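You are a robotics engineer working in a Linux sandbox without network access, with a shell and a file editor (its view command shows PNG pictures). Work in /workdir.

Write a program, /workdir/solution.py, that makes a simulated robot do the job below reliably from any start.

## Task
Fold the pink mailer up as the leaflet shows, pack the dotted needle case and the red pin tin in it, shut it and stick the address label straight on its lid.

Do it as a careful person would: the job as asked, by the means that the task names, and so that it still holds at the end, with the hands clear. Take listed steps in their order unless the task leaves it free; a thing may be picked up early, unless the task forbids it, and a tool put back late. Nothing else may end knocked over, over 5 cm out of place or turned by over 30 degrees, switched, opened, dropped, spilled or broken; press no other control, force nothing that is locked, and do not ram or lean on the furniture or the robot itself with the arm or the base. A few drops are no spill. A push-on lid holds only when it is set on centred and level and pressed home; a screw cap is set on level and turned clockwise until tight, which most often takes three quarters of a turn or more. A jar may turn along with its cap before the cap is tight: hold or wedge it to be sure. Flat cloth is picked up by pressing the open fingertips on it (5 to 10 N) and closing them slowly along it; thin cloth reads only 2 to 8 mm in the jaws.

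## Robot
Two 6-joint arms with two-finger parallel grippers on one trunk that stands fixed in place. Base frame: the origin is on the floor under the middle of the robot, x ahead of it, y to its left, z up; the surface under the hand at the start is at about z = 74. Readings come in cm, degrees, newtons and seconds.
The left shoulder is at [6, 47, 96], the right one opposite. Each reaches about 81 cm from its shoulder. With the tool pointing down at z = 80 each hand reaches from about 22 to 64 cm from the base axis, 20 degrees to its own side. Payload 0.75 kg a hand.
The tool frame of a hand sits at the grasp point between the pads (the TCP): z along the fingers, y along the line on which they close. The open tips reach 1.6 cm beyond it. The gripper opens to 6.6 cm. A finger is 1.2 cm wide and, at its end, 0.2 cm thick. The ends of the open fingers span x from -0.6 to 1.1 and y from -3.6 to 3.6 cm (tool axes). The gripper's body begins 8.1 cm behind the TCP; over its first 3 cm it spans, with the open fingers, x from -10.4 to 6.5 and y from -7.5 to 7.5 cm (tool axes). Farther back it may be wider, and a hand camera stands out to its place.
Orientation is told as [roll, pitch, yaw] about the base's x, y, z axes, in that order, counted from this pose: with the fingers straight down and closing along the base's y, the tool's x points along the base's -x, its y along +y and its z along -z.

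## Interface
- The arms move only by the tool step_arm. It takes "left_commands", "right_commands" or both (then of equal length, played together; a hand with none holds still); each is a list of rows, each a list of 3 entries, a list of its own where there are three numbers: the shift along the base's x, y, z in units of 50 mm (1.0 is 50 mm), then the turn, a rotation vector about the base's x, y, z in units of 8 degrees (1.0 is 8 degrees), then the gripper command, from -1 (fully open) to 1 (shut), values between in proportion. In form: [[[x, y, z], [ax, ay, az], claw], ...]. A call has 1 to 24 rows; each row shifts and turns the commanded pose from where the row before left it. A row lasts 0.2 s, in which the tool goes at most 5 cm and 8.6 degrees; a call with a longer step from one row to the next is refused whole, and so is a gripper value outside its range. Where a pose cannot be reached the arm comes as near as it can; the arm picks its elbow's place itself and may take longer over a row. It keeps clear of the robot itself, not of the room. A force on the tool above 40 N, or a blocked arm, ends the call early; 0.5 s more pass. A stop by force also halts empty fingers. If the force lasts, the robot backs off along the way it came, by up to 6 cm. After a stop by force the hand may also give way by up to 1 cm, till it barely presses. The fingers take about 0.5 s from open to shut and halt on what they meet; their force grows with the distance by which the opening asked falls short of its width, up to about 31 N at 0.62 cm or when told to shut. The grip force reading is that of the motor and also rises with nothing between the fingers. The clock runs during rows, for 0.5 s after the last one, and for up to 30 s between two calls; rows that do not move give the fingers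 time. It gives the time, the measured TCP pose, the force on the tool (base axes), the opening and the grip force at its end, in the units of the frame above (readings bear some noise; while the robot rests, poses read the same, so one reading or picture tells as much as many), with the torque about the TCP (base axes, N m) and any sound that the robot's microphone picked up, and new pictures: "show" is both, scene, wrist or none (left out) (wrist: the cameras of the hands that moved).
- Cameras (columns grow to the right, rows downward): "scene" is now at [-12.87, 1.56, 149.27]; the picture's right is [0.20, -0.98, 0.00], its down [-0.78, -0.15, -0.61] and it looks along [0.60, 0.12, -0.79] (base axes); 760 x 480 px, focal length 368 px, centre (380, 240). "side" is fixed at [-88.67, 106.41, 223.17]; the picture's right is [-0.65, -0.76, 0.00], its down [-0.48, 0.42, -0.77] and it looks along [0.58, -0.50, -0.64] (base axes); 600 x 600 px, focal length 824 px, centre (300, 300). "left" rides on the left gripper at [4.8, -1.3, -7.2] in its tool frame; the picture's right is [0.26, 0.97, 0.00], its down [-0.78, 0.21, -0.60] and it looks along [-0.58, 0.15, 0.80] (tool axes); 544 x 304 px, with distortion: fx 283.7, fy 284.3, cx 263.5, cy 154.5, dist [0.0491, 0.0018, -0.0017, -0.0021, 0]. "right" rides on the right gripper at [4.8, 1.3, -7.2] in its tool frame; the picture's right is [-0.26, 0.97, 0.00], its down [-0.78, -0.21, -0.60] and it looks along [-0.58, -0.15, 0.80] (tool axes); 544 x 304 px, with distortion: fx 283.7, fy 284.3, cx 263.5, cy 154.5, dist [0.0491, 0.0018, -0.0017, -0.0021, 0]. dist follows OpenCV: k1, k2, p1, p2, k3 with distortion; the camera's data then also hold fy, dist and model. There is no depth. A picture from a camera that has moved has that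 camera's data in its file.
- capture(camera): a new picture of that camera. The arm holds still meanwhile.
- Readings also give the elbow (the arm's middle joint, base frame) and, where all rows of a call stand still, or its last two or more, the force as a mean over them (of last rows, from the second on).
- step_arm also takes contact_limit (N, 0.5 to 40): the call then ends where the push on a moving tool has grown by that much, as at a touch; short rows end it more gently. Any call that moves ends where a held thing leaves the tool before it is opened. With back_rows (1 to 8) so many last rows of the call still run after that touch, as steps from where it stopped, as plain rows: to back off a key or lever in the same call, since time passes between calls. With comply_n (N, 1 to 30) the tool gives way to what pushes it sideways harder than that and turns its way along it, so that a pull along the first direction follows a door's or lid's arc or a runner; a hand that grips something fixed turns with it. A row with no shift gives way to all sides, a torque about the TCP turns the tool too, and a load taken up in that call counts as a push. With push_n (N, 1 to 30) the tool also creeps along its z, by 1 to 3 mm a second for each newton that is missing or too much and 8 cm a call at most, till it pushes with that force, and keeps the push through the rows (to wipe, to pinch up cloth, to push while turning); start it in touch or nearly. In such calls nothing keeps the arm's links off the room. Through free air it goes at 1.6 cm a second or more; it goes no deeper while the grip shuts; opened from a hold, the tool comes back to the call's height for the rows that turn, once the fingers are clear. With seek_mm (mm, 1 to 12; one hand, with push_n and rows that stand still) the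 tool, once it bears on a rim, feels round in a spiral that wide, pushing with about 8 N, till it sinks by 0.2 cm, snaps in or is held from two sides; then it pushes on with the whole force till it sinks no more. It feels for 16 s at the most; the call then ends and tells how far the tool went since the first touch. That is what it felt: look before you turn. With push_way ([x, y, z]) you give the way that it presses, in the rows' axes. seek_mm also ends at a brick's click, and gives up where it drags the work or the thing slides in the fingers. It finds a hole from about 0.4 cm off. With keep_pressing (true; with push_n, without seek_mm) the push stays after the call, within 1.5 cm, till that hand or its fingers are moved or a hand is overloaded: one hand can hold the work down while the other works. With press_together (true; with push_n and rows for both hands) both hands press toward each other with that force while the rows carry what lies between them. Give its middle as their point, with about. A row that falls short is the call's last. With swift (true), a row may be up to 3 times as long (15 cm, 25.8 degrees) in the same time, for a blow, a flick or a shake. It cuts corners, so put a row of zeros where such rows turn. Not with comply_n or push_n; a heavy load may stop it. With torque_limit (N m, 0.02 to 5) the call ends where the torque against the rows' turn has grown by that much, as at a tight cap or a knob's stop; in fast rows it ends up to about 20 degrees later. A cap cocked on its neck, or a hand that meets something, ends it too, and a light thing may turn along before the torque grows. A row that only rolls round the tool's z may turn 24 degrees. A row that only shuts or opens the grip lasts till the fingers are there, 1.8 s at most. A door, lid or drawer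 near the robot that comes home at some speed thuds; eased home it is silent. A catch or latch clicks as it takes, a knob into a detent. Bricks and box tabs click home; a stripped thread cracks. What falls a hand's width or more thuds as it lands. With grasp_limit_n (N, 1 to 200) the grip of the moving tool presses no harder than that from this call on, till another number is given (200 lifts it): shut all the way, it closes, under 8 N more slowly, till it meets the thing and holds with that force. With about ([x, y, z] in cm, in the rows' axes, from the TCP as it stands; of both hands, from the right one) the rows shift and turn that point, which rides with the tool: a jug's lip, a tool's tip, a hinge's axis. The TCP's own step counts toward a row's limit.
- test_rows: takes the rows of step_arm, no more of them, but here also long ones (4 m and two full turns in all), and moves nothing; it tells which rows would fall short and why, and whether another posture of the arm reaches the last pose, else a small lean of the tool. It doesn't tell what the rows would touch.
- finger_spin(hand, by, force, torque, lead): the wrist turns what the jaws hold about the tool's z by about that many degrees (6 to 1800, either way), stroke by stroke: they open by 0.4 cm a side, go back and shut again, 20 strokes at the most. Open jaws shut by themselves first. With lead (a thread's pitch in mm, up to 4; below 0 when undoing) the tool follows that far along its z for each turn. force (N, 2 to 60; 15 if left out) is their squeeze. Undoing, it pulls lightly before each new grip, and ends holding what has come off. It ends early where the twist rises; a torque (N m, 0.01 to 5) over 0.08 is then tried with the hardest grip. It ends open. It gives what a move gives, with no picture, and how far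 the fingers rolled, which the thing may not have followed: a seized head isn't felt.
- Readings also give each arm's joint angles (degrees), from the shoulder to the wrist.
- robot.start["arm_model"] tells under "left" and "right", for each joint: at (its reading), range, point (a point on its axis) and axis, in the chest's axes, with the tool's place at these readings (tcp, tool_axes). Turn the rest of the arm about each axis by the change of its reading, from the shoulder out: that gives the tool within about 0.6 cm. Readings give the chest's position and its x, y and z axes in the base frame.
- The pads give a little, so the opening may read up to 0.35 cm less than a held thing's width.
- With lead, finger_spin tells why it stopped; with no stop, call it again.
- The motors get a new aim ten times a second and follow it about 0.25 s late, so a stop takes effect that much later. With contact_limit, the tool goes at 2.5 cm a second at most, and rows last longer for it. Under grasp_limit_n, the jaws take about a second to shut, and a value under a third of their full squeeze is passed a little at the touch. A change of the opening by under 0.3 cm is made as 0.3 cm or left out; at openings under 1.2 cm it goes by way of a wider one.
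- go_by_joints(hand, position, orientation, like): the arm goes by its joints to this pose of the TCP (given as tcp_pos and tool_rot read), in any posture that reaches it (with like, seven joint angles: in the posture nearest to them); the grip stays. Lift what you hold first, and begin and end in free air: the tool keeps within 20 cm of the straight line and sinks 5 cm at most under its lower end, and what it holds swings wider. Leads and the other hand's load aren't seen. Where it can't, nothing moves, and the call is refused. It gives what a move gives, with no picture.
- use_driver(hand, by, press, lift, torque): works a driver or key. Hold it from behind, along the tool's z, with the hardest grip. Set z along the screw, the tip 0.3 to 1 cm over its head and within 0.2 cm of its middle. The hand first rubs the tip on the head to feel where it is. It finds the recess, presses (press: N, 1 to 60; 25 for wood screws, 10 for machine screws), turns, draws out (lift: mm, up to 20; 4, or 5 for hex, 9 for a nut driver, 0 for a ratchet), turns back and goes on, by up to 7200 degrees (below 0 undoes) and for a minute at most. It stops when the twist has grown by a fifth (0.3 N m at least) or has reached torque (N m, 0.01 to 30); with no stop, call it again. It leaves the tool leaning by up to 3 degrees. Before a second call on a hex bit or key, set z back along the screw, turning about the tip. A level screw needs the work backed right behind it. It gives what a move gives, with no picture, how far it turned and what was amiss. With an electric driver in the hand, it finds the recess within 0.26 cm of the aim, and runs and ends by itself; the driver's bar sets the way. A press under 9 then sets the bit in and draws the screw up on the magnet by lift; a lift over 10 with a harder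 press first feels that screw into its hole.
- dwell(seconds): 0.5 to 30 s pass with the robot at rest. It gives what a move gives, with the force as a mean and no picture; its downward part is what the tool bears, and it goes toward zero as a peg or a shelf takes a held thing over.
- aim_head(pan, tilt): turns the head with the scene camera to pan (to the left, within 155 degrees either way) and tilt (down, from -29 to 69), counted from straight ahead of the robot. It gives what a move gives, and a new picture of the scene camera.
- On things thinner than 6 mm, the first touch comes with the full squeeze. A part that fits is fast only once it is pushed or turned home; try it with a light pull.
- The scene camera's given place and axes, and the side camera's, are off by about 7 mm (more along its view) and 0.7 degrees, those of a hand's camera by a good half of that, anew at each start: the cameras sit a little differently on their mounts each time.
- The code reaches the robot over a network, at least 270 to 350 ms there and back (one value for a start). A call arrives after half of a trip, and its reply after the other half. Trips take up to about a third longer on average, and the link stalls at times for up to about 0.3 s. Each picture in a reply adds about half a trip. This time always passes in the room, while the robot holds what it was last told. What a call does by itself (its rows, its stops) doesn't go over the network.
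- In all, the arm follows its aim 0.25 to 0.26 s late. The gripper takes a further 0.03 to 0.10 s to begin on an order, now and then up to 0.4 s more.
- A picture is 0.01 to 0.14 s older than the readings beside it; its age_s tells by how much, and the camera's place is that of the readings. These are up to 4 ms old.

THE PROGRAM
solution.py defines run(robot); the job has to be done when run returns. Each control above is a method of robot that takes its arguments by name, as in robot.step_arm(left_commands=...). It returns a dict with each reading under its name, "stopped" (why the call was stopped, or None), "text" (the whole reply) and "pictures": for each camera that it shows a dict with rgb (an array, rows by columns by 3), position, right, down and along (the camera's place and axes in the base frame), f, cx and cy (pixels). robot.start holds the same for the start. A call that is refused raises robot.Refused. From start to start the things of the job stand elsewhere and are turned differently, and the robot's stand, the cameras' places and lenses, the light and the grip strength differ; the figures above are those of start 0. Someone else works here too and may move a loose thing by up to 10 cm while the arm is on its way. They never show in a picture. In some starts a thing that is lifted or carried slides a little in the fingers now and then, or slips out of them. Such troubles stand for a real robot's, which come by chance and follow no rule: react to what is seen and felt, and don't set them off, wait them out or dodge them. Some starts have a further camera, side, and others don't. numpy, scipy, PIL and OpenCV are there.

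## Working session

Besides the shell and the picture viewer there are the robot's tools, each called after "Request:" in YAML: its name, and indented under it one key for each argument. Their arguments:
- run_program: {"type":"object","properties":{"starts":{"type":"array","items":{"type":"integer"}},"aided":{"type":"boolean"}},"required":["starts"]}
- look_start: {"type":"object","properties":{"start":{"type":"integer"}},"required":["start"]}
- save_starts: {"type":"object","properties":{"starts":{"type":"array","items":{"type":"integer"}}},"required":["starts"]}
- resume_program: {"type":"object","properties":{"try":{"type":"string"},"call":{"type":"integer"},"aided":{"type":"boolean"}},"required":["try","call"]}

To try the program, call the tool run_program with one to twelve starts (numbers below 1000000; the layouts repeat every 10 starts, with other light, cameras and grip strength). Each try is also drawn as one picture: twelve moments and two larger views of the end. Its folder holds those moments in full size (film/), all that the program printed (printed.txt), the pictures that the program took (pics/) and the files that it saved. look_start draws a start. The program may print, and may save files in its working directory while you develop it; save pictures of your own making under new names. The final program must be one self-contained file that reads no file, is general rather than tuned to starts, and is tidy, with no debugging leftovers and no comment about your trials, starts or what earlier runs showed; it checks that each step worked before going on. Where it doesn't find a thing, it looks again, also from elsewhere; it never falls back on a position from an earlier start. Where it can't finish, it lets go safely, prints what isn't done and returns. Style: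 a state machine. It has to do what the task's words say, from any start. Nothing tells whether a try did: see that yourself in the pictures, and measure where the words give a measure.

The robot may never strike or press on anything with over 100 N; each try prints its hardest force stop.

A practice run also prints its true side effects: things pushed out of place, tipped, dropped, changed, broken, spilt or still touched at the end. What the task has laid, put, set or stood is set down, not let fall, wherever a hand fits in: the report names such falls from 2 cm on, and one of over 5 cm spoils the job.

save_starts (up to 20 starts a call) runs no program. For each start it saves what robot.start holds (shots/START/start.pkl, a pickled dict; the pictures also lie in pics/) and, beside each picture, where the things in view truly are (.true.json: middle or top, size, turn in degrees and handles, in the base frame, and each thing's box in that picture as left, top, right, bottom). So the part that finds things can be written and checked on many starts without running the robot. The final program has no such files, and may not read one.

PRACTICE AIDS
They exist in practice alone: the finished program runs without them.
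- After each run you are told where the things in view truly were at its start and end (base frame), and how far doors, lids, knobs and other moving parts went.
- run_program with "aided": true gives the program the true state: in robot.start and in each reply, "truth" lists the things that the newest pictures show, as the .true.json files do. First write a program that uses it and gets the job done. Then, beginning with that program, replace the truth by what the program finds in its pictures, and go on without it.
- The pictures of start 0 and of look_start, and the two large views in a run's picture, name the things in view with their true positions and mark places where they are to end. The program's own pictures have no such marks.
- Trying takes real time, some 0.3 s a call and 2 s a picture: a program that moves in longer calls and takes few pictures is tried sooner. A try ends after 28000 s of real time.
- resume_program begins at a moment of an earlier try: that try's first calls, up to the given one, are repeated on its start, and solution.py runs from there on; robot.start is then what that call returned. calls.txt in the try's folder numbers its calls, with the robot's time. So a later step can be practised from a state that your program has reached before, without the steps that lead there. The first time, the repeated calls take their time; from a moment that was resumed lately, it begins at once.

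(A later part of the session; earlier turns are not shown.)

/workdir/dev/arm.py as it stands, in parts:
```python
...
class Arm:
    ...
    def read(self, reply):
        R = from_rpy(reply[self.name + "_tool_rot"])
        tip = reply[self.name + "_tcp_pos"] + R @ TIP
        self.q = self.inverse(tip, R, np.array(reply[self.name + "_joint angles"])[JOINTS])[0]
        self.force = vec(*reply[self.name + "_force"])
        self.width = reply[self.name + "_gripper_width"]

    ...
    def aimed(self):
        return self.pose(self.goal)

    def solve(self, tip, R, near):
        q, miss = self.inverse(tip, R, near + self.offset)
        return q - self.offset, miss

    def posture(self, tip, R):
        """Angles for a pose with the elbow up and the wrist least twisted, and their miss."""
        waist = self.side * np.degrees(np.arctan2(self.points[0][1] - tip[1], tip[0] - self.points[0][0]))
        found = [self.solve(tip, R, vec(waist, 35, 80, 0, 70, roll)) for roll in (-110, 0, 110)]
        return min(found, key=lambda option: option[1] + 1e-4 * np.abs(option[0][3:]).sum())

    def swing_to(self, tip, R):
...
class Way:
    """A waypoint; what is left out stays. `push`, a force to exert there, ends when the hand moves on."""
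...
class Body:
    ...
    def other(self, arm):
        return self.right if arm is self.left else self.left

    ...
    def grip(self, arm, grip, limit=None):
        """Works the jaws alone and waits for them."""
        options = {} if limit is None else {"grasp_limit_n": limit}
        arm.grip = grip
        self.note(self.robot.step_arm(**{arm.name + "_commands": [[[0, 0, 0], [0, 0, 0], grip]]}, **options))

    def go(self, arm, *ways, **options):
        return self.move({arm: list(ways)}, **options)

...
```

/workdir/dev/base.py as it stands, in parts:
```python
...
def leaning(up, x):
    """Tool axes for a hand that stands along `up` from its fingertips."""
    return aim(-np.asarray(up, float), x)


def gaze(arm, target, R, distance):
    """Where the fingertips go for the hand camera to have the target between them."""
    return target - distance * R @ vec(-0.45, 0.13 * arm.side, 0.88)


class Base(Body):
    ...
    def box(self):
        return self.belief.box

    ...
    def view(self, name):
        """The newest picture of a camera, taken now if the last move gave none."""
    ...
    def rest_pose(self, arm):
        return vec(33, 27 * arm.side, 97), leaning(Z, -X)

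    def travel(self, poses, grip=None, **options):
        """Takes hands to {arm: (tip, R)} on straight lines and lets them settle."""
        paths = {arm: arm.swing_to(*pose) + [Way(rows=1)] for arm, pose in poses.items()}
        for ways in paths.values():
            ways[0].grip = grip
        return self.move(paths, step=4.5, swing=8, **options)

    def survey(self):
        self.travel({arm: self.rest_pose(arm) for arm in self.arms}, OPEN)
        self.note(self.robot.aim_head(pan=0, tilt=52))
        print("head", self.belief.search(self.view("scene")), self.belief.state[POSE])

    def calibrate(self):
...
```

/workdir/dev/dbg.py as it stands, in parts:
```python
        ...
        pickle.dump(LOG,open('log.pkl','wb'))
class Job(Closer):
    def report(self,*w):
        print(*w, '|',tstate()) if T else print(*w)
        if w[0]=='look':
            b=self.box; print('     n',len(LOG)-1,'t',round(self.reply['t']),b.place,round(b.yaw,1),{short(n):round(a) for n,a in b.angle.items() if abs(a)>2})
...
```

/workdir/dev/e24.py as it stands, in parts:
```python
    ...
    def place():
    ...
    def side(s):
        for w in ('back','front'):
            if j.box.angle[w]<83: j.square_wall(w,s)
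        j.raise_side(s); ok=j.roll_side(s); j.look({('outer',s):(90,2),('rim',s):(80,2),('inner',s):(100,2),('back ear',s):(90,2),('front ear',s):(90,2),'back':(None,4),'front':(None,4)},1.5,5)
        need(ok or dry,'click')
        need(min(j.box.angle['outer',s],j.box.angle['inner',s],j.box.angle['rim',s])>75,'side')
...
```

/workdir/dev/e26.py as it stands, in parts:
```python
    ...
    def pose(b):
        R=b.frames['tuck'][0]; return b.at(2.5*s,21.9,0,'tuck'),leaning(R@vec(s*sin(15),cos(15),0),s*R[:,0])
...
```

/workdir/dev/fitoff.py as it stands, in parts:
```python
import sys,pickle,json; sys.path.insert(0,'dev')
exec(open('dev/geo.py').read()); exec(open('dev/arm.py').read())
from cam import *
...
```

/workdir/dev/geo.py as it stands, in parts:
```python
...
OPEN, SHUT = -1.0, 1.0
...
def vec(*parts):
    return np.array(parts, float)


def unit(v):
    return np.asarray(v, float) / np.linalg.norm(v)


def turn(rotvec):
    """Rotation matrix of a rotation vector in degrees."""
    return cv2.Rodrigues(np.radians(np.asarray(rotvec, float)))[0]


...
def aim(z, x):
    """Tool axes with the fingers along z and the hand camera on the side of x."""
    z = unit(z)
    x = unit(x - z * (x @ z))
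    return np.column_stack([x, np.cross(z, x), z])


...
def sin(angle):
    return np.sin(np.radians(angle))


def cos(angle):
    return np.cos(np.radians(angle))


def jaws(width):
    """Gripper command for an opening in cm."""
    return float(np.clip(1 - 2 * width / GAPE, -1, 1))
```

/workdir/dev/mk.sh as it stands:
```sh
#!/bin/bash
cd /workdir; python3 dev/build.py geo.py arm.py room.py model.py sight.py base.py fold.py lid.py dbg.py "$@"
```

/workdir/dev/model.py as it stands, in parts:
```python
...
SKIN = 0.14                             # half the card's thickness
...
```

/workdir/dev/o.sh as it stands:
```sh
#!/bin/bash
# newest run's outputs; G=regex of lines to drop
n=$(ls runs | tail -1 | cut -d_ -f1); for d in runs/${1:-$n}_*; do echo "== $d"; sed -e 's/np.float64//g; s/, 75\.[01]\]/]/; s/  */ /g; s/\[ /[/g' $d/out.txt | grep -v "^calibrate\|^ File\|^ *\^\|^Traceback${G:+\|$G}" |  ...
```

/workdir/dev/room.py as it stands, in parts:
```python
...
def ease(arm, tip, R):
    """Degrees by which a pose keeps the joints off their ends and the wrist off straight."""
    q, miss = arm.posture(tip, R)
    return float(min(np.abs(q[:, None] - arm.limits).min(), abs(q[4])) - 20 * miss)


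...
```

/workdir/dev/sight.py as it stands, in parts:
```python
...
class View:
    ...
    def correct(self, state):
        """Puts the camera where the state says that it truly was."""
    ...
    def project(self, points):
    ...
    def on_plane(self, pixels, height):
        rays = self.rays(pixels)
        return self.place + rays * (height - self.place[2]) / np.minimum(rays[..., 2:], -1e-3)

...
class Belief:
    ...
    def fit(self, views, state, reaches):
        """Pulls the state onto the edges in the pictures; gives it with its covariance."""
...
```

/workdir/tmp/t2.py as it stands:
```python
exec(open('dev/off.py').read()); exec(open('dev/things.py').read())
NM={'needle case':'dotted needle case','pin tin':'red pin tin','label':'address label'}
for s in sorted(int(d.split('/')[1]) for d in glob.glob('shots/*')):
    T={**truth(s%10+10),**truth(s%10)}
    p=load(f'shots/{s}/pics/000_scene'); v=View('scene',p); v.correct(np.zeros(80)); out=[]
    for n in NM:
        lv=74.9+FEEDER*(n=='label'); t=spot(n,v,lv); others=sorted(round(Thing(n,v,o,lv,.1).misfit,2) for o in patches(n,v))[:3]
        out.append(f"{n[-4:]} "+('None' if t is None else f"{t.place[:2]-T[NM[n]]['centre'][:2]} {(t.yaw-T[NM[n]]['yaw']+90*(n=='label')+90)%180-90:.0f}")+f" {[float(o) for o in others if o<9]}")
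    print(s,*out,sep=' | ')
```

View /workdir/tmp/a.png

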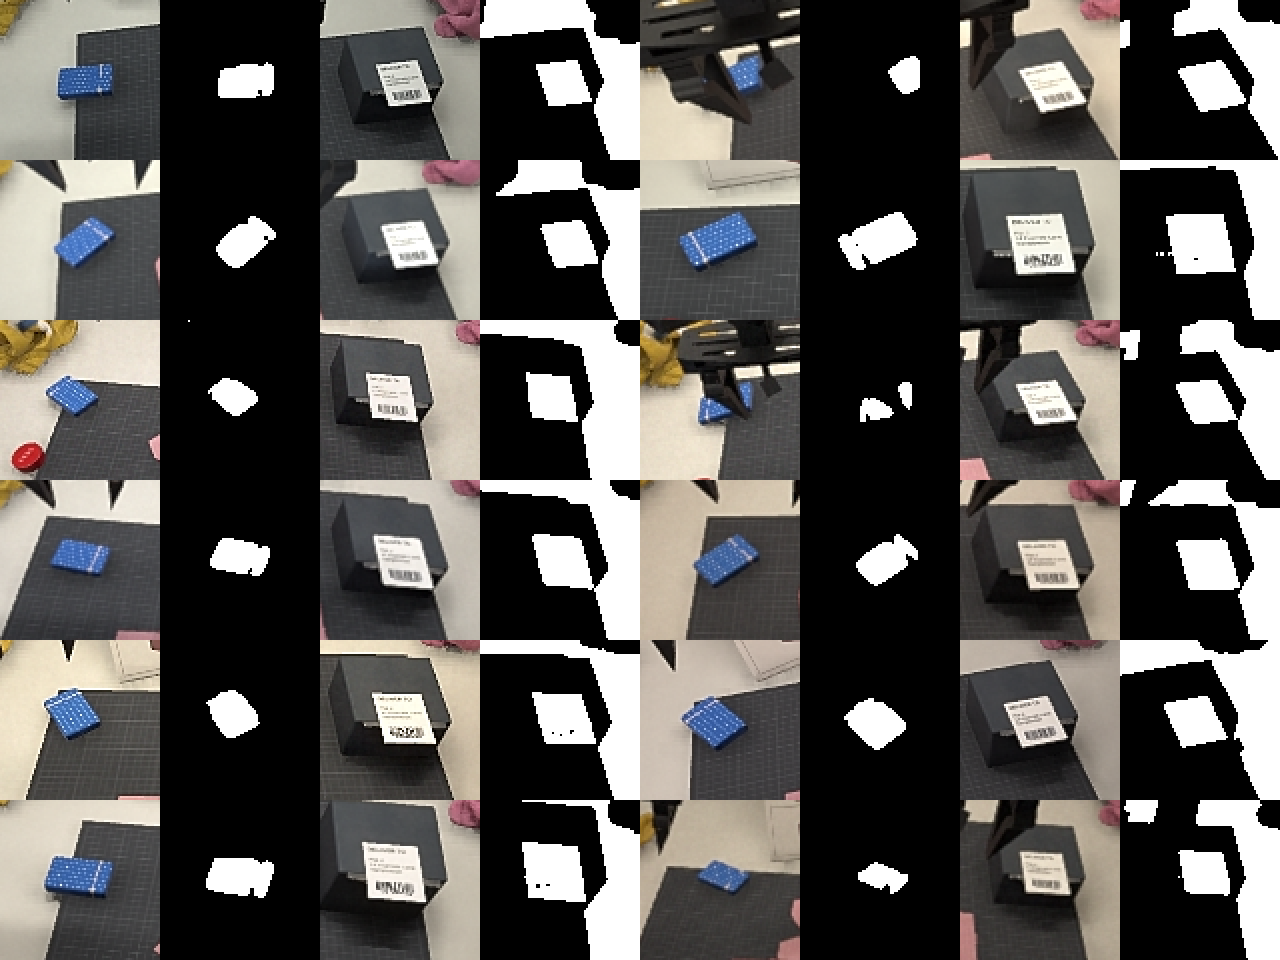

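```bash
cd /workdir; cat > dev/things.py <<'E'

# ------------------------------------------------------------ loose things

FEEDER = 7.5                            # height of the label above the board, cm
COMPASS = np.array([(cos(a), sin(a)) for a in range(0, 360, 10)])


def prism(outline, height):
    return np.array([(x, y, z) for x, y in outline for z in (0, height)], float)


def oblong(length, width):
    return [(x * length / 2, y * width / 2) for x in (-1, 1) for y in (-1, 1)]


# name: (corners about the middle of its underside, length, width)
THINGS = {"needle case": (prism(oblong(7.9, 5.15), 1.6), 8.0, 5.2),
          "pin tin": (prism(2.5 * COMPASS, 1.6), 5.0, 5.0),
          "label": (prism(oblong(7.5, 6.0), 0), 7.5, 6.0)}


def masks(name, view):
    """Where a picture has the colour of this thing, by stricter and laxer measures."""
    r, g, b = cv2.GaussianBlur(np.float32(view.rgb), (0, 0), 0.7).transpose(2, 0, 1)
    if name == "label":
        grey = np.minimum(np.minimum(r, g), b)
        return [np.uint8((grey > level * np.percentile(grey, 98)) & (r < 1.12 * g + 8)) for level in (0.45, 0.6, 0.72, 0.84)]
    found = ([(b > k * r + 10) & (b > 1.08 * g + 5) for k in (1.2, 1.5)] if name == "needle case" else
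             [(r > k * g + 8) & (r > 0.9 * k * b + 8) for k in (2.0, 2.6)])
    return [cv2.morphologyEx(np.uint8(mask), cv2.MORPH_CLOSE, np.ones((9, 9) if view.arm else (3, 3))) for mask in found]


def patches(name, view):
    """The outlines of the patches that may be this thing; a label has its dark feeder round it."""
    grey = view.rgb.min(2)
    for mask in masks(name, view):
        outlines, tree = cv2.findContours(mask, cv2.RETR_CCOMP, cv2.CHAIN_APPROX_NONE)
        for k, outline in enumerate(outlines):
            if tree[0, k, 3] < 0 and cv2.contourArea(outline) > (500 if view.arm else 100):
                inside = cv2.fillPoly(np.zeros_like(mask), [cv2.convexHull(outline)], 1)
                ring = cv2.dilate(inside, np.ones((9, 9))) > inside
                if name != "label" or np.median(grey[ring]) < 0.55 * np.median(grey[inside > 0]):
                    yield outline[:, 0].astype(float)


class Thing:
    """A loose thing as a picture shows it: the middle of its underside, and the way of its long side."""

    def __init__(self, name, view, outline, level, doubt):
        self.name, (corners, length, width) = name, THINGS[name]
        reach = outline @ COMPASS.T
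        free = ndimage.minimum_filter(view.clear, 7)[tuple(np.int32(outline[reach.argmax(0)]).T[::-1])] > 0
        middle, sides, yaw = cv2.minAreaRect(np.float32(view.on_plane(outline, level + corners[:, 2].mean())[:, :2]))
        self.whole, self.misfit, self.place, self.yaw = free.mean(), np.inf, vec(*middle, level), yaw
        if free.sum() < 8 or not 0.5 * width < max(sides) < 1.8 * length:
            return

        def misses(pose):
            pixels = view.project(corners @ turn(Z * pose[3]).T + pose[:3])
            return np.r_[((pixels @ COMPASS.T).max(0) - reach.max(0) - pose[4])[free], (pose[2] - level) / doubt, 2 * pose[4] - 1]

        best = min((least_squares(misses, (*middle, level, yaw + twist, 0.5), loss="soft_l1", bounds=([-np.inf] * 4 + [-1], [np.inf] * 4 + [2]))
                    for twist in (0, 90)), key=lambda fit: fit.cost)
        self.place, self.yaw = best.x[:3], (best.x[3] + 90) % 180 - 90
        self.misfit = np.abs(best.fun).mean() * np.linalg.norm(self.place - view.place) / view.focal[0]

    @property
    def along(self):
        return vec(cos(self.yaw), sin(self.yaw), 0)


def spot(name, view, level, doubt=0.1, near=None):
    """The thing of this name in a picture, standing at about this height, or None."""
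    found = [Thing(name, view, outline, level, doubt) for outline in patches(name, view)]
    found = [thing for thing in found if thing.misfit < 0.45 and 15 < thing.place[0] < 80 and abs(thing.place[1]) < 60
             and (near is None or np.linalg.norm(thing.place - near) < 14)]
    return min(found, key=lambda thing: thing.misfit + 0.2 * (1 - thing.whole), default=None)
E
time python3 tmp/t2.py
```

```text
0 | case [-2.64  0.87] 3 [0.14, 0.15] |  tin [-2.46  0.71] -21 [0.05, 0.06] | abel [-1.63  0.49] -0 [0.06, 0.07, 0.07]
1 | case [ 0.26 -0.82] 1 [0.14, 0.15] |  tin [ 0.06 -0.52] -31 [0.05, 0.05] | abel [-0.27 -0.11] -1 [0.03, 0.04, 0.07]
2 | case [2.24 0.27] 1 [0.12, 0.16] |  tin [1.73 0.2 ] -75 [0.05, 0.05] | abel [ 1.68 -0.98] -1 [0.04, 0.05, 0.05]
3 | case [0.49 0.78] 4 [0.12, 0.15] |  tin [-0.08  0.72] -87 [0.11, 0.11] | abel [-0.21 -0.51] 0 [0.04, 0.06, 0.06]
4 | case [ 1.63 -0.33] 1 [0.13, 0.16] |  tin [ 1.21 -0.39] -7 [0.05, 0.07] | abel [ 1.48 -0.75] -0 [0.04, 0.05, 0.07]
5 | case None [1.15, 1.33] |  tin [-0.75 -1.3 ] 56 [0.11, 0.13] | abel [-1.03 -0.92] -1 [0.05, 0.07, 0.08]
6 | case [-0.92 -1.12] -0 [0.1, 0.1] |  tin [-0.94 -1.21] 8 [0.04, 0.04] | abel [-0.38 -1.22] -1 [0.04, 0.05, 0.08]
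7 | case [-0.52  0.1 ] -0 [0.17, 0.22] |  tin [-0.33 -0.06] -53 [0.04, 0.06] | abel [0.18 0.49] -0 [0.06, 0.07, 0.11]
8 | case [ 0.13 -0.43] 4 [0.16, 0.18] |  tin [-0.26 -0.19] 60 [0.06, 0.28] | abel [-0.58 -0.87] -1 [0.02, 0.04, 0.06]
9 | case [ 1.85 -0.95] 1 [0.12, 0.13] |  tin [ 1.2 -0.8] -74 [0.07, 0.1] | abel [ 1.16 -1.66] -0 [0.04, 0.05, 0.06]
10 | case [0.51 0.76] 1 [0.13, 0.14] |  tin [0.4  1.08] -32 [0.04, 0.06] | abel [-0.67  0.66] -2 [0.05, 0.08, 0.09]
11 | case [0.97 0.5 ] 2 [0.13, 0.13] |  tin [0.79 0.5 ] 15 [0.04, 0.04] | abel [1.38 0.83] 0 [0.03, 0.05, 0.05]
12 | case [0.28 0.35] -0 [0.15, 0.16] |  tin [0.05 0.25] -41 [0.04, 0.05] | abel [-0.16  0.28] -1 [0.04, 0.05, 0.05]
13 | case [1.07 1.78] 0 [0.14, 0.15] |  tin [0.67 1.57] 34 [0.08, 0.09] | abel [0.96 1.28] 0 [0.04, 0.07, 0.07]
14 | case [-0.62  0.03] 3 [0.12, 0.13] |  tin [-0.68 -0.18] 71 [0.07, 0.07] | abel [-0.37 -0.1 ] -0 [0.04, 0.06, 0.08]
15 | case None [1.1] |  tin [-0.4  -0.87] 53 [0.1, 0.1] | abel [ 0.08 -0.51] -0 [0.04, 0.04, 0.33]
16 | case [0.94 0.44] -3 [0.1, 0.12] |  tin [0.67 0.41] 27 [0.06, 0.06] | abel [ 0.13 -0.19] -1 [0.04, 0.07, 0.32]
17 | case [-0.06  0.86] 2 [0.21, 0.22] |  tin [-0.04  0.63] -26 [0.05, 0.08] | abel [0.21 0.79] -0 [0.05, 0.05, 0.07]
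18 | case [ 0.22 -0.77] 3 [0.16, 0.16] |  tin [ 0.04 -0.55] -41 [0.05, 0.06] | abel [-0.4  -0.71] -1 [0.05, 0.05, 0.41]
19 | case [0.3  0.04] 1 [0.12, 0.12] |  tin [0.22 0.19] -21 [0.07, 0.14] | abel [ 0.08 -0.24] 0 [0.02, 0.02, 0.04]
27 | case [1.65 1.72] -0 [0.15, 0.19] |  tin [0.71 1.58] -23 [0.04, 0.05] | abel [ 0.55 -0.24] -1 [0.04, 0.05, 0.06]
29 | case [-1.4  -1.95] -6 [0.4, 0.45] |  tin [-0.67 -1.18] -39 [0.05, 0.23] | abel [-0.86 -0.13] 0 [0.07, 0.1, 0.12]
37 | case [ 0.29 -1.  ] -1 [0.27, 0.43] |  tin [ 0.54 -0.92] -12 [0.09, 0.09] | abel [ 0.84 -0.74] -0 [0.05, 0.05, 0.06]
39 | case [1.93 0.75] 1 [0.14, 0.14] |  tin [1.88 0.52] 20 [0.07, 0.17] | abel [2.11 0.76] -2 [0.07, 0.07, 0.08]
47 | case [0.32 1.22] -0 [0.19, 0.27] |  tin [0.08 1.24] -15 [0.05, 0.07] | abel [-0.72  0.83] -1 [0.05, 0.05, 0.06]
49 | case [ 1.47 -0.2 ] 1 [0.15, 0.15] |  tin [ 1.36 -0.29] -33 [0.07, 0.08] | abel [ 1.77 -0.57] 0 [0.06, 0.07, 0.1]
57 | case [-1.94 -0.25] -2 [0.26, 0.3] |  tin [-1.39 -0.14] 62 [0.06, 0.06] | abel [-1.56  0.55] -1 [0.06, 0.06, 0.07]
59 | case [ 0.18 -0.72] -1 [0.29, 0.35] |  tin [ 0.08 -0.98] -87 [0.06, 0.13] | abel [ 0.1  -1.64] 0 [0.04, 0.04, 0.06]
67 | case [-0.85  0.43] -1 [0.21, 0.4] |  tin [-0.23  0.37] -25 [0.08, 0.09] | abel [-0.57  1.6 ] -1 [0.06, 0.06, 0.08]
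69 | case [ 0.31 -0.22] 3 [0.13, 0.13] |  tin [ 0.26 -0.38] 25 [0.08, 0.11] | abel [ 0.49 -0.34] -0 [0.04, 0.05, 0.06]
77 | case [-0.26 -1.37] -1 [0.21, 0.28] |  tin [ 0.22 -1.31] 63 [0.06, 0.09] | abel [ 0.59 -0.37] -0 [0.05, 0.07, 0.07]
79 | case [1.98 0.27] 1 [0.12, 0.13] |  tin [1.27 0.03] -47 [0.07, 0.15] | abel [ 1.84 -0.77] -1 [0.05, 0.05, 0.06]
real	1m40.848s
user	1m26.795s
sys	0m0.899s
```

```bash
cd /workdir; cat > tmp/p2.py <<'E'
exec(open('/workdir/dev/plan.py').read())
arm=ARM[1]
def sols(tip,R):
    out=[]
    waist=arm.side*np.degrees(np.arctan2(arm.points[0][1]-tip[1],tip[0]-arm.points[0][0]))
    for q4 in(-100,0,100):
        for q5 in(-60,60):
            for q6 in(-110,0,110):
                q,m=arm.solve(tip,R,vec(waist+20,15,110,q4,q5,q6))
                if m<.05 and not any(np.abs(q-o).max()<1 for o in out): out.append(q)
    return [o.round() for o in out]
for rise in (30,):
  for cam in (Y,-Y):
    R=aim(vec(cos(rise),0,-sin(rise)),cam); print('rise',rise,'cam',cam)
    for tip in [(33.6,-26.8,82.4),(34.4,-32.4,82.4),(39.3,-37.1,82.4),(44.6,-37.9,82.4),(44.4,-28,82.4),(32,-27,89),(33,-15,89),(33.2,2.5,80.7),(33.2,-7,80.7)]:
        print('  ',tip,*sols(vec(*tip),R))
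E
python3 tmp/p2.py | sed 's/  */ /g; s/\.\([] ]\)/\1/g'
```

```text
rise 30 cam [0 1 0]
 (33.6, -26.8, 82.4) [ 66 19 149 73 -56 76] [ 66 19 149 -107 56 -104]
 (34.4, -32.4, 82.4) [ 56 17 158 -121 57 -96] [ 56 17 158 59 -57 84]
 (39.3, -37.1, 82.4) [ 33 17 157 -145 55 -94] [ 33 17 157 35 -55 86]
 (44.6, -37.9, 82.4) [ 24 19 149 -152 49 -97] [ 24 19 149 28 -49 83]
 (44.4, -28, 82.4) [ 43 23 138 -125 47 -109] [ 43 23 138 55 -47 71]
 (32, -27, 89) [ 70 1 150 89 -54 55] [ 70 1 150 -91 54 -125]
 (33, -15, 89) [ 75 16 125 100 -58 45] [ 75 16 125 -80 58 -135]
 (33.2, 2.5, 80.7) [ 80 50 80 109 -64 33] [ 80 50 80 -71 64 -147]
 (33.2, -7, 80.7) [ 78 38 106 99 -59 49] [ 78 38 106 -81 59 -131]
rise 30 cam [-0 -1 -0]
 (33.6, -26.8, 82.4) [ 66 19 148 74 -56 -105] [ 67 19 148 -105 56 75]
 (34.4, -32.4, 82.4) [ 57 17 157 60 -57 -97] [ 57 17 157 -120 57 83]
 (39.3, -37.1, 82.4) [ 35 17 157 37 -55 -95] [ 35 17 157 -142 55 85]
 (44.6, -37.9, 82.4) [ 25 19 148 30 -49 -97] [ 25 19 148 -150 49 83]
 (44.4, -28, 82.4) [ 44 23 137 56 -47 -110] [ 44 23 137 -124 47 70]
 (32, -27, 89) [ 70 1 149 90 -55 -125] [ 70 1 149 -90 55 55]
 (33, -15, 89) [ 76 17 124 100 -58 -136] [ 76 17 124 -80 58 44]
 (33.2, 2.5, 80.7) [ 80 51 77 109 -65 -148] [ 80 51 77 -71 65 32]
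 (33.2, -7, 80.7) [ 78 39 105 100 -59 -132] [ 78 39 105 -80 59 48]
```

```bash
cd /workdir; python3 - <<'E'
s=open('dev/arm.py').read()
s=s.replace('''        found = [self.solve(tip, R, vec(waist, 35, 80, 0, 70, roll)) for roll in (-110, 0, 110)]
        return min(found, key=lambda option: option[1] + 1e-4 * np.abs(option[0][3:]).sum())
''','''        guess = (waist, 35, 80, 0, 70) if R[2, 2] < -0.6 or R[0, 2] < 0.7 else (waist + 20, 20, 130, -100, 55)
        found = [self.solve(tip, R, vec(*guess, roll)) for roll in (-110, 0, 110)]
        return min(found, key=lambda option: option[1] + 1e-4 * np.abs(option[0][3:]).sum() + 0.04 * (option[0][4] < 0))
''')
open('dev/arm.py','w').write(s)
s=open('dev/base.py').read()
s=s.replace("return vec(33, 27 * arm.side, 97), leaning(Z, -X)","return vec(27, 38 * arm.side, 97), leaning(Z, -X)")
s=s.replace('''    def survey(self):''','''    @property
    def level(self):
        """The height of the board."""
        return self.box.place[2] - SKIN

    def survey(self):''')
open('dev/base.py','w').write(s)
E
cat > dev/pack.py <<'E'

# ------------------------------------------------------- packing, labelling

class Packer(Closer):
    def grasp_stance(self, arm, thing):
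        """The easiest tool axes for taking a thing across its width."""
        ways = [thing.along, -thing.along] if thing.name == "needle case" else [Y, -Y, X, -X]
        out = unit((thing.place - arm.points[0]) * (1, 1, 0))
        options = [(min(ease(arm, thing.place + 9 * Z, R), ease(arm, thing.place, R), 15) - 40 * lean - 3 * k ** 2 / 4, k, lean, R)
                   for k, way in enumerate(ways) for lean in (0, 0.1, 0.2)
                   for R in [leaning(Z - 0.2 * way - lean * (out - way * (out @ way)), way)]]
        return max(options, key=lambda option: option[:3])[3]

    def inspect(self, arm, thing, R, distance=9):
        """Looks at a thing from close by, following it if it has been moved; None if it is not seen."""
        for _ in range(3):
            self.travel({arm: (gaze(arm, thing.place + Z, R, distance), R)}, OPEN, show="wrist", grasp_limit_n=200)
            seen = spot(thing.name, self.view(arm.name), thing.place[2], 0.3, thing.place)
            self.report("  inspect", thing.name, seen and (seen.place, round(seen.yaw, 1), round(seen.misfit, 2), round(seen.whole, 2)))
            if seen is None or np.linalg.norm(seen.place - thing.place) < 2.5:
                return seen
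            thing = seen
        return None

    def pick(self, arm, thing):
        """Takes a thing from the board; True if it is in the jaws."""
        R = self.grasp_stance(arm, thing)
        thing = self.inspect(arm, thing, R)
        if thing is None:
            return False
        if thing.name == "needle case":
            R = turn(Z * ((thing.yaw - np.degrees(np.arctan2(R[1, 0], R[0, 0])) + 90) % 180 - 90)) @ R
        tip = vec(*thing.place[:2], np.clip(thing.place[2] + 0.3, self.level - 0.5, self.level + 0.3)) + 0.1 * R[:, 0]
        self.go(arm, Way(tip + 4 * Z, R), Way(tip + 2.5 * Z, rows=3), show="wrist")
        seen = spot(thing.name, self.view(arm.name), thing.place[2], 0.3, thing.place)
        self.report("  near", seen and (seen.place, round(seen.yaw, 1), round(seen.misfit, 2), round(seen.whole, 2)))
        self.go(arm, Way(tip + 0.6 * Z, rows=3), Way(tip, rows=3), Way())
        self.grip(arm, SHUT, 20)
        self.report("  picked", arm.width, arm.tip - tip, arm.force)
        return abs(arm.width - THINGS[thing.name][2]) < 0.5

    @staticmethod
    def label_stance(along, rise):
        """Tool axes for fingers that point along a label, dipping by this angle, one above the other."""
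        return aim(along * cos(rise) - Z * sin(rise), np.cross(Z, along))

    def take_label(self, arm, label, rise=30, bite=1.4):
        """Pinches the end of the label that stands over the feeder's edge, and peels it off."""
        label = self.inspect(arm, label, self.label_stance(label.along, 55), 8)
        if label is None:
            return False
        along, R = label.along, self.label_stance(label.along, rise)
        tip = label.place - (3.75 - bite) * along
        self.travel({arm: (tip - 2.2 * along + 0.5 * Z, R)}, jaws(3.6), show="wrist")
        seen = spot("label", self.view(arm.name), label.place[2], 0.3, label.place)
        self.report("  near", seen and (seen.place, round(seen.yaw, 1), round(seen.misfit, 2), round(seen.whole, 2)))
        self.go(arm, Way(tip - 1.2 * along, rows=2), Way(tip, rows=4), Way(), show="wrist")
        self.report("  at", arm.tip - tip, arm.force)
        self.go(arm, Way(grip=jaws(1.5), rows=2), Way(grip=SHUT, rows=5), show="wrist")
        self.report("  pinched", arm.width, arm.force)
        for shift in (1.5 * Z + 0.2 * along, 3.5 * Z + 0.8 * along, 6 * Z + 1.5 * along, 10 * Z + along):
            self.go(arm, Way(tip + shift, rows=5), show="wrist")
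            self.report("  peel", arm.width, arm.force)
        return True
E
cat > dev/e27.py <<'E'
def tr(n): t=T.get(n); return t and (t['centre'],t['yaw'],t['tilt'])
class Job2(Packer):
    def report(s,*w): print(*w,'|',tr(s.watch))
def main(robot,n=None):
    j=Job2(robot); j.watch='address label'; j.survey(); head=j.view('scene'); j.calibrate(); head.correct(j.belief.state)
    found={n:spot(n,head,j.level+FEEDER*(n=='label')) for n in THINGS}
    print({n:t and (t.place,round(t.yaw)) for n,t in found.items()})
    j.travel({a:(a.aimed[0]*(1,1,0)+95*Z,a.aimed[1]) for a in j.arms})
    j.travel({j.left:j.rest_pose(j.left),j.right:(vec(36,-27,95),leaning(Z,Y))})
    try:
        j.take_label(j.right,found['label'])
        R=j.label_stance(X,30); p=vec(34,-5,90)
        L=leaning(vec(0,.9,1),-Y)
        j.travel({j.right:(p,R)},show='wrist'); j.travel({j.left:(gaze(j.left,p+3*X-Z,L,9),L)},show='both'); j.report('shown')
        j.travel({j.left:j.rest_pose(j.left)}); j.travel({j.right:(vec(36,-25,96),j.label_stance(X,50))})
    except Stopped as e: print('STOP',e)
    for n,tn in (('needle case','dotted needle case'),('pin tin','red pin tin')):
        j.watch=tn; arm=j.left
        if j.pick(arm,found[n]):
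            tip,R=arm.aimed
            j.go(arm,Way(tip+3*Z,rows=4),Way(tip+8*Z),show='wrist',holding=True); j.report('up',arm.width)
            j.go(arm,Way(tip+Z),Way(tip,rows=3))
        j.grip(arm,OPEN,200); j.go(arm,Way(arm.aimed[0]+9*Z))
E
sed -i 's/lid.py dbg.py/lid.py things.py pack.py dbg.py/' dev/mk.sh; sed -i 's/class Job(Closer)/class Job(Packer)/' dev/dbg.py; dev/mk.sh e27.py
```

```text
(no output)
```

Request:
run_program:
  starts: [4,5,2]
  aided: true

```text
start 4: the program ran to its end; ended at 123 s after 41 calls; force stops 0; side effects: order label is still touched; picture: runs/050_start4/film.png
truly, at the start (base frame, cm): pink mailer middle [33.8, -4.3, 75.0], turned -57.0 degrees; dotted needle case middle [50.6, 22.1, 75.7], turned 36.0 degrees; pink mailer inside top [34.1, -4.1, 75.2], turned -57.0 degrees; red pin tin middle [29.9, 30.0, 75.7], turned 141.0 degrees; address label middle [36.9, -32.4, 82.4], turned -93.0 degrees; pink mailer left back ear middle [34.7, 8.5, 75.0], turned to 0.0 degrees (shut 90.0, open 0.0); pink mailer left wall top middle [26.1, 7.6, 75.0], turned to -0.0 degrees (shut 90.0, open 0.0); pink mailer left lid wing middle [41.9, 12.0, 75.0], turned to 0.0 degrees (shut 90.0, open 0.0); pink mailer left inner wall middle [24.4, 10.1, 75.0], turned to -0.0 degrees (shut 90.0, open 0.0); pink mailer left outer wall middle [27.7, 5.0, 75.0], turned to 0.0 degrees (shut 90.0, open 0.0); pink mailer right front ear middle [32.9, -17.1, 75.0], turned to -0.0 degrees (shut 90.0, open 0.0); pink mailer right outer wall middle [39.8, -13.6, 75.0], turned to 0.0 degrees (shut 90.0, open 0.0); pink mailer front wall middle [27.2, -8.6, 75.0], turned to 0.0 degrees (shut 90.0, open 0.0); pink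 mailer right wall top middle [41.5, -16.2, 75.0], turned to -0.0 degrees (shut 90.0, open 0.0); black project board middle [37.9, -3.4, 74.4], turned -93.0 degrees; pink mailer right inner wall middle [43.2, -18.7, 75.0], turned to -0.0 degrees (shut 90.0, open 0.0)
truly, at the end (base frame, cm): pink mailer middle [33.8, -4.3, 75.0], turned -57.0 degrees; dotted needle case middle [50.5, 22.2, 75.7], turned 36.0 degrees; pink mailer inside top [34.1, -4.1, 75.2], turned -57.0 degrees; red pin tin middle [29.7, 29.9, 75.7], turned 141.0 degrees; address label middle [37.4, -25.3, 94.5], turned -91.0 degrees; label feeder middle [41.4, -32.6, 78.6], turned -93.0 degrees; pink mailer left inner wall middle [24.4, 10.1, 75.0], turned to 0.0 degrees (shut 90.0, open 0.0); pink mailer left lid wing middle [42.0, 12.0, 75.0], turned to 0.0 degrees (shut 90.0, open 0.0); pink mailer left back ear middle [34.7, 8.5, 75.0], turned to 0.0 degrees (shut 90.0, open 0.0); pink mailer right front ear middle [32.9, -17.1, 75.0], turned to -0.0 degrees (shut 90.0, open 0.0); pink mailer left wall top middle [26.1, 7.6, 75.0], turned to 0.0 degrees (shut 90.0, open 0.0); pink mailer right inner wall middle [43.2, -18.7, 75.0], turned to 0.0 degrees (shut 90.0, open 0.0); pink mailer right wall top middle [41.5, -16.2, 75.0], turned to 0.0 degrees (shut 90.0, open 0.0); pink mailer right outer wall middle [39.8, -13.6, 75.0], turned to -0.0 degrees (shut 90.0, open 0.0); pink mailer left outer wall middle [27.7, 5.0, 75.0], turned to -0.0 degrees (shut 90.0, open 0.0); pink mailer front wall middle [27.2, -8.6, 75.0], turned to 0.0 degrees (shut 90.0, open 0.0)
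truly, parts that move: pink mailer left back ear turns from 90 (shut) to 0 (open) degrees: 0 at the start, 0 to 0 on the way, 0 at the end; pink mailer left wall top turns from 90 (shut) to 0 (open) degrees: -0 at the start, -0 to -0 on the way, 0 at the end; pink mailer left lid wing turns from 90 (shut) to 0 (open) degrees: 0 at the start, 0 to 0 on the way, 0 at the end; pink mailer left inner wall turns from 90 (shut) to 0 (open) degrees: -0 at the start, -0 to -0 on the way, 0 at the end; pink mailer left outer wall turns from 90 (shut) to 0 (open) degrees: 0 at the start, 0 to 0 on the way, -0 at the end; pink mailer right front ear turns from 90 (shut) to 0 (open) degrees: -0 at the start, -0 to -0 on the way, -0 at the end; pink mailer right outer wall turns from 90 (shut) to 0 (open) degrees: 0 at the start, 0 to 0 on the way, -0 at the end; pink mailer front wall turns from 90 (shut) to 0 (open) degrees: 0 at the start, 0 to 0 on the way, 0 at the end

start 5: the program ran to its end; ended at 131 s after 42 calls; force stops 0; side effects: order label is still touched; picture: runs/050_start5/film.png
truly, at the start (base frame, cm): pink mailer middle [39.4, -9.0, 75.0], turned -90.0 degrees; dotted needle case middle [58.7, 27.3, 75.7], turned 93.0 degrees; pink mailer inside top [39.8, -9.0, 75.2], turned -90.0 degrees; red pin tin middle [42.6, 28.8, 75.3], turned 34.0 degrees; address label middle [47.1, -37.9, 82.4], turned -90.0 degrees; pink mailer right front ear middle [31.7, -19.2, 75.0], turned to -0.0 degrees (shut 90.0, open 0.0); pink mailer front wall middle [31.6, -9.0, 75.0], turned to 0.0 degrees (shut 90.0, open 0.0); pink mailer right outer wall middle [39.5, -20.1, 75.0], turned to -0.0 degrees (shut 90.0, open 0.0); pink mailer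 right wall top middle [39.5, -23.2, 75.0], turned to -0.0 degrees (shut 90.0, open 0.0); pink mailer right inner wall middle [39.5, -26.2, 75.0], turned to -0.0 degrees (shut 90.0, open 0.0); pink mailer left front ear middle [31.6, 1.2, 75.0], turned to -0.0 degrees (shut 90.0, open 0.0); pink mailer right back ear middle [47.2, -19.2, 75.0], turned to 0.0 degrees (shut 90.0, open 0.0); pink mailer left inner wall middle [39.3, 8.2, 75.0], turned to -0.0 degrees (shut 90.0, open 0.0); pink mailer back wall middle [47.3, -8.9, 75.0], turned to -0.0 degrees (shut 90.0, open 0.0); black project board middle [46.4, -8.9, 74.4], turned -90.0 degrees; pink mailer left wall top middle [39.4, 5.2, 75.0], turned to -0.0 degrees (shut 90.0, open 0.0)
truly, at the end (base frame, cm): pink mailer middle [39.4, -9.0, 75.0], turned -90.0 degrees; dotted needle case middle [58.4, 27.4, 75.7], turned 91.0 degrees; pink mailer inside top [39.8, -9.0, 75.2], turned -90.0 degrees; red pin tin middle [42.4, 28.8, 75.3], turned 34.0 degrees; address label middle [37.3, -25.4, 94.5], turned -91.0 degrees; pink mailer left inner wall middle [39.3, 8.2, 75.0], turned to 0.0 degrees (shut 90.0, open 0.0); pink mailer right inner wall middle [39.5, -26.2, 75.0], turned to 0.0 degrees (shut 90.0, open 0.0); pink mailer right wall top middle [39.5, -23.2, 75.0], turned to 0.0 degrees (shut 90.0, open 0.0); pink mailer right front ear middle [31.7, -19.2, 75.0], turned to -0.0 degrees (shut 90.0, open 0.0); pink mailer right outer wall middle [39.5, -20.1, 75.0], turned to -0.0 degrees (shut 90.0, open 0.0); pink mailer left wall top middle [39.4, 5.2, 75.0], turned to 0.0 degrees (shut 90.0, open 0.0); pink mailer right back ear middle [47.2, -19.2, 75.0], turned to 0.0 degrees (shut 90.0, open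 0.0); pink mailer front wall middle [31.6, -9.0, 75.0], turned to 0.0 degrees (shut 90.0, open 0.0); pink mailer left outer wall middle [39.4, 2.1, 75.0], turned to -0.0 degrees (shut 90.0, open 0.0); label feeder middle [51.7, -37.9, 78.6], turned -90.0 degrees; pink mailer left back ear middle [47.1, 1.3, 75.0], turned to 0.0 degrees (shut 90.0, open 0.0)
truly, parts that move: pink mailer right front ear turns from 90 (shut) to 0 (open) degrees: -0 at the start, -0 to -0 on the way, -0 at the end; pink mailer front wall turns from 90 (shut) to 0 (open) degrees: 0 at the start, 0 to 0 on the way, 0 at the end; pink mailer right outer wall turns from 90 (shut) to 0 (open) degrees: -0 at the start, -0 to -0 on the way, -0 at the end; pink mailer right wall top turns from 90 (shut) to 0 (open) degrees: -0 at the start, -0 to -0 on the way, 0 at the end; pink mailer right inner wall turns from 90 (shut) to 0 (open) degrees: -0 at the start, -0 to -0 on the way, 0 at the end; pink mailer left front ear turns from 90 (shut) to 0 (open) degrees: -0 at the start, -0 to -0 on the way, -0 at the end; pink mailer right back ear turns from 90 (shut) to 0 (open) degrees: 0 at the start, 0 to 0 on the way, 0 at the end; pink mailer left inner wall turns from 90 (shut) to 0 (open) degrees: -0 at the start, -0 to -0 on the way, 0 at the end

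start 2: the program ran to its end; ended at 131 s after 42 calls; force stops 0; side effects: order label is still touched; picture: runs/050_start2/film.png
truly, at the start (base frame, cm): pink mailer middle [34.0, 1.7, 75.0], turned -86.0 degrees; dotted needle case middle [49.6, 26.1, 75.7], turned 117.0 degrees; pink mailer inside top [34.4, 1.7, 75.2], turned -86.0 degrees; red pin tin middle [35.7, 30.5, 75.7], turned 91.0 degrees; address label middle [36.1, -26.8, 82.4], turned -92.0 degrees; pink mailer right wall top middle [35.0, -12.4, 75.0], turned to -0.0 degrees (shut 90.0, open 0.0); pink mailer right outer wall middle [34.8, -9.4, 75.0], turned to 0.0 degrees (shut 90.0, open 0.0); pink mailer right inner wall middle [35.3, -15.4, 75.0], turned to -0.0 degrees (shut 90.0, open 0.0); pink mailer right front ear middle [27.0, -9.1, 75.0], turned to -0.0 degrees (shut 90.0, open 0.0); pink mailer right back ear middle [42.5, -7.9, 75.0], turned to 0.0 degrees (shut 90.0, open 0.0); label feeder middle [40.6, -27.0, 78.6], turned -92.0 degrees; pink mailer left inner wall middle [32.7, 18.8, 75.0], turned to -0.0 degrees (shut 90.0, open 0.0); pink mailer front wall middle [26.2, 1.1, 75.0], turned to 0.0 degrees (shut 90.0, open 0.0); pink mailer left back ear middle [41.0, 12.5, 75.0], turned to 0.0 degrees (shut 90.0, open 0.0); black project board middle [36.6, 2.2, 74.4], turned -92.0 degrees; pink mailer left wall top middle [33.0, 15.9, 75.0], turned to -0.0 degrees (shut 90.0, open 0.0)
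truly, at the end (base frame, cm): pink mailer middle [34.0, 1.7, 75.0], turned -86.0 degrees; dotted needle case middle [49.4, 26.1, 75.7], turned 117.0 degrees; pink mailer inside top [34.4, 1.7, 75.2], turned -86.0 degrees; red pin tin middle [35.7, 30.3, 75.7], turned 91.0 degrees; address label middle [37.0, -24.8, 94.5], turned -90.0 degrees; pink mailer left inner wall middle [32.7, 18.8, 75.0], turned to -0.0 degrees (shut 90.0, open 0.0); pink mailer left wall top middle [33.0, 15.9, 75.0], turned to -0.0 degrees (shut 90.0, open 0.0); label feeder middle [40.6, -27.0, 78.6], turned -92.0 degrees; pink mailer left outer wall middle [33.2, 12.8, 75.0], turned to 0.0 degrees (shut 90.0, open 0.0); pink mailer left back ear middle [41.0, 12.5, 75.0], turned to 0.0 degrees (shut 90.0, open 0.0); pink mailer left front ear middle [25.5, 11.3, 75.0], turned to -0.0 degrees (shut 90.0, open 0.0); pink mailer right inner wall middle [35.3, -15.4, 75.0], turned to -0.0 degrees (shut 90.0, open 0.0); pink mailer left lid wing middle [49.0, 12.0, 75.0], turned to 0.0 degrees (shut 90.0, open 0.0); pink mailer right wall top middle [35.1, -12.4, 75.0], turned to -0.0 degrees (shut 90.0, open 0.0); pink mailer right outer wall middle [34.8, -9.4, 75.0], turned to 0.0 degrees (shut 90.0, open 0.0); pink mailer right front ear middle [27.0, -9.1, 75.0], turned to -0.0 degrees (shut 90.0, open 0.0)
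truly, parts that move: pink mailer right wall top turns from 90 (shut) to 0 (open) degrees: -0 at the start, -0 to -0 on the way, -0 at the end; pink mailer right outer wall turns from 90 (shut) to 0 (open) degrees: 0 at the start, 0 to 0 on the way, 0 at the end; pink mailer right inner wall turns from 90 (shut) to 0 (open) degrees: -0 at the start, -0 to -0 on the way, -0 at the end; pink mailer right front ear turns from 90 (shut) to 0 (open) degrees: -0 at the start, -0 to -0 on the way, -0 at the end; pink mailer right back ear turns from 90 (shut) to 0 (open) degrees: 0 at the start, 0 to 0 on the way, 0 at the end; pink mailer left inner wall turns from 90 (shut) to 0 (open) degrees: -0 at the start, -0 to -0 on the way, -0 at the end; pink mailer front wall turns from 90 (shut) to 0 (open) degrees: 0 at the start, 0 to 0 on the way, 0 at the end; pink mailer left back ear turns from 90 (shut) to 0 (open) degrees: 0 at the start, 0 to 0 on the way, 0 at the end
```

```bash
cd /workdir; dev/o.sh
```

```text
== runs/050_start2
model head 1.0 [33.79 1.36 75.42 -85.75]
{'needle case': (array([50.33, 25.31, 74.83]), -64), 'pin tin': (array([36.36, 29.64, 74.84]), -54), 'label': (array([36.2 , -26.95, 82.33]), -3)}
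 inspect label (array([36.23, -27.3 , 82.17]), (-2.9), (0.02), (1.0)) | ([36.1, -26.8, 82.4], -92.0, 0)
 near (array([36.36, -27.34, 82.04]), (-2.4), (0.01), (0.67)) | ([36.1, -26.8, 82.4], -92.0, 0)
 at [-0.03 -0. 0.02] [-0.8 -1.5 1.7] | ([36.1, -26.8, 82.4], -92.0, 0)
 pinched 0.0 [-5.2 -4. 13.8] | ([36.2, -26.8, 83.0], -92.0, 0)
 peel 0.0 [0.9 1.5 -2.3] | ([36.1, -27.2, 83.4], -93.0, 14)
 peel 0.0 [0.5 -0.1 -2.1] | ([36.5, -27.0, 84.7], -93.0, 34)
 peel 0.0 [-0.3 0.4 -2.7] | ([37.1, -27.0, 87.0], -92.0, 34)
 peel 0.0 [0.7 -0.1 -2. ] | ([36.5, -27.1, 91.0], -93.0, 34)
shown | ([35.3, -4.7, 87.9], -89.0, 34)
 inspect needle case (array([50.02, 25.56, 73.82]), (-63.6), (0.07), (1.0)) | ([49.6, 26.1, 75.7], 117.0, 0)
 near (array([49.97, 25.62, 73.74]), (-64.4), (0.03), (0.47)) | ([49.6, 26.1, 75.7], 117.0, 0)
 picked 5.1 [0.08 0.23 0.44] [-4.5 2. 15.4] | ([49.7, 26.1, 75.7], 117.0, 0)
up 5.1 | ([49.8, 25.9, 82.9], 116.0, 1)
 inspect pin tin (array([36.42, 29.78, 74.63]), (19.4), (0.07), (1.0)) | ([35.7, 30.5, 75.7], 91.0, 0)
 near (array([36.38, 29.77, 74.62]), (18.7), (0.01), (1.0)) | ([35.7, 30.5, 75.7], 91.0, 0)
 picked 4.83 [-0.02 0.15 -0.05] [1.4 -0.7 4.8] | ([35.7, 30.5, 75.7], 91.0, 0)
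up 5.0 | ([35.8, 30.2, 83.7], 91.0, 2)
real 185
== runs/050_start4
model head 0.9437086092715232 [34.23 -4.23 75.19 -56.97]
{'needle case': (array([50.21, 22.2 , 74.95]), 36), 'pin tin': (array([29.49, 29.89, 74.95]), 40), 'label': (array([36.63, -31.96, 82.45]), -4)}
 inspect label (array([36.71, -32.36, 82.05]), (-3.5), (0.02), (0.75)) | ([36.9, -32.4, 82.4], -93.0, 0)
 near (array([36.77, -32.26, 82.18]), (-2.9), (0.01), (0.67)) | ([36.9, -32.4, 82.4], -93.0, 0)
 at [-0.03 -0.08 -0.06] [-0.9 -0.3 0.4] | ([36.9, -32.4, 82.4], -93.0, 0)
 pinched 0.02 [-8. -5.4 18.5] | ([37.1, -32.4, 83.0], -94.0, 0)
 peel 0.02 [-0.5 0.6 -2.9] | ([36.9, -32.5, 83.5], -94.0, 15)
 peel 0.02 [-0.7 -0.4 -2.2] | ([37.2, -32.4, 84.5], -95.0, 34)
 peel 0.02 [-1. 0.6 -1.5] | ([37.8, -32.6, 86.9], -94.0, 34)
 peel 0.02 [0.2 0.2 -1.5] | ([37.3, -32.5, 90.8], -94.0, 34)
shown | ([36.1, -5.4, 87.9], -91.0, 35)
 inspect needle case (array([49.99, 21.91, 73.87]), (36.1), (0.06), (1.0)) | ([50.6, 22.1, 75.7], 36.0, 0)
 near (array([49.95, 21.87, 73.86]), (35.3), (0.04), (0.56)) | ([50.6, 22.1, 75.7], 36.0, 0)
 picked 5.1 [0.02 -0.21 0.44] [-1.4 -1. 11. ] | ([50.7, 21.9, 75.7], 36.0, 1)
up 5.1 | ([50.7, 21.9, 82.7], 36.0, 1)
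 inspect pin tin (array([29.46, 29.91, 74.68]), (18.8), (0.08), (1.0)) | ([29.9, 30.0, 75.7], 141.0, 0)
 near (array([29.47, 29.92, 74.78]), (-1.2), (0.03), (1.0)) | ([29.9, 30.0, 75.7], 141.0, 0)
 picked 4.84 [-0.02 0.11 0.05] [0. 0.3 2.7] | ([29.9, 30.0, 75.7], 141.0, 0)
up 4.84 | ([30.0, 29.6, 83.9], 141.0, 1)
real 181
== runs/050_start5
model head 0.9966887417218543 [38.29 -9.72 75.21 -90.31]
{'needle case': (array([59.1 , 26.74, 74.93]), -83), 'pin tin': (array([42.65, 28.12, 74.93]), -65), 'label': (array([47.05, -37.56, 82.43]), -1)}
 inspect label (array([47.29, -37.84, 82.48]), (-0.1), (0.01), (1.0)) | ([47.1, -37.9, 82.4], -90.0, 0)
 near (array([47.36, -37.89, 82.36]), (0.5), (0.01), (0.67)) | ([47.1, -37.9, 82.4], -90.0, 0)
 at [-0.05 0.01 0.01] [-1.1 -0.9 1.9] | ([47.1, -37.9, 82.4], -90.0, 0)
 pinched 0.02 [-6.5 -1.2 7.1] | ([47.3, -37.9, 83.0], -90.0, 0)
 peel 0.02 [0.1 -0.6 -2.9] | ([47.3, -38.1, 83.8], -90.0, 20)
 peel 0.02 [0.3 -0.4 -2.6] | ([47.4, -38.1, 84.9], -90.0, 34)
 peel 0.02 [0.7 1. -2.9] | ([48.2, -38.1, 87.1], -90.0, 34)
 peel 0.02 [0.1 0.7 -1.7] | ([47.7, -38.0, 91.2], -90.0, 34)
shown | ([35.7, -5.5, 88.6], -90.0, 34)
 inspect needle case (array([58.72, 27.39, 72.77]), (-89.5), (0.12), (1.0)) | ([58.7, 27.3, 75.7], 93.0, 13)
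 near (array([58.98, 27.32, 72.92]), (-87.5), (0.03), (0.44)) | ([58.7, 27.3, 75.7], 93.0, 13)
 picked 5.1 [-0.2 0.14 0.11] [-6.5 2.8 7.5] | ([58.3, 27.4, 75.6], 91.0, 12)
up 5.1 | ([58.4, 27.4, 82.8], 92.0, 12)
 inspect pin tin (array([43.05, 28.68, 74.46]), (-22.7), (0.06), (1.0)) | ([42.6, 28.8, 75.3], 34.0, 13)
 near (array([43.04, 28.66, 74.35]), (84.3), (0.03), (1.0)) | ([42.6, 28.8, 75.3], 34.0, 13)
 picked 4.85 [-0.16 0.15 0.1 ] [1.6 0.1 2.2] | ([42.6, 28.8, 75.3], 34.0, 13)
up 4.85 | ([42.9, 28.5, 83.3], 34.0, 14)
real 188
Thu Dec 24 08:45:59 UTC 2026
```

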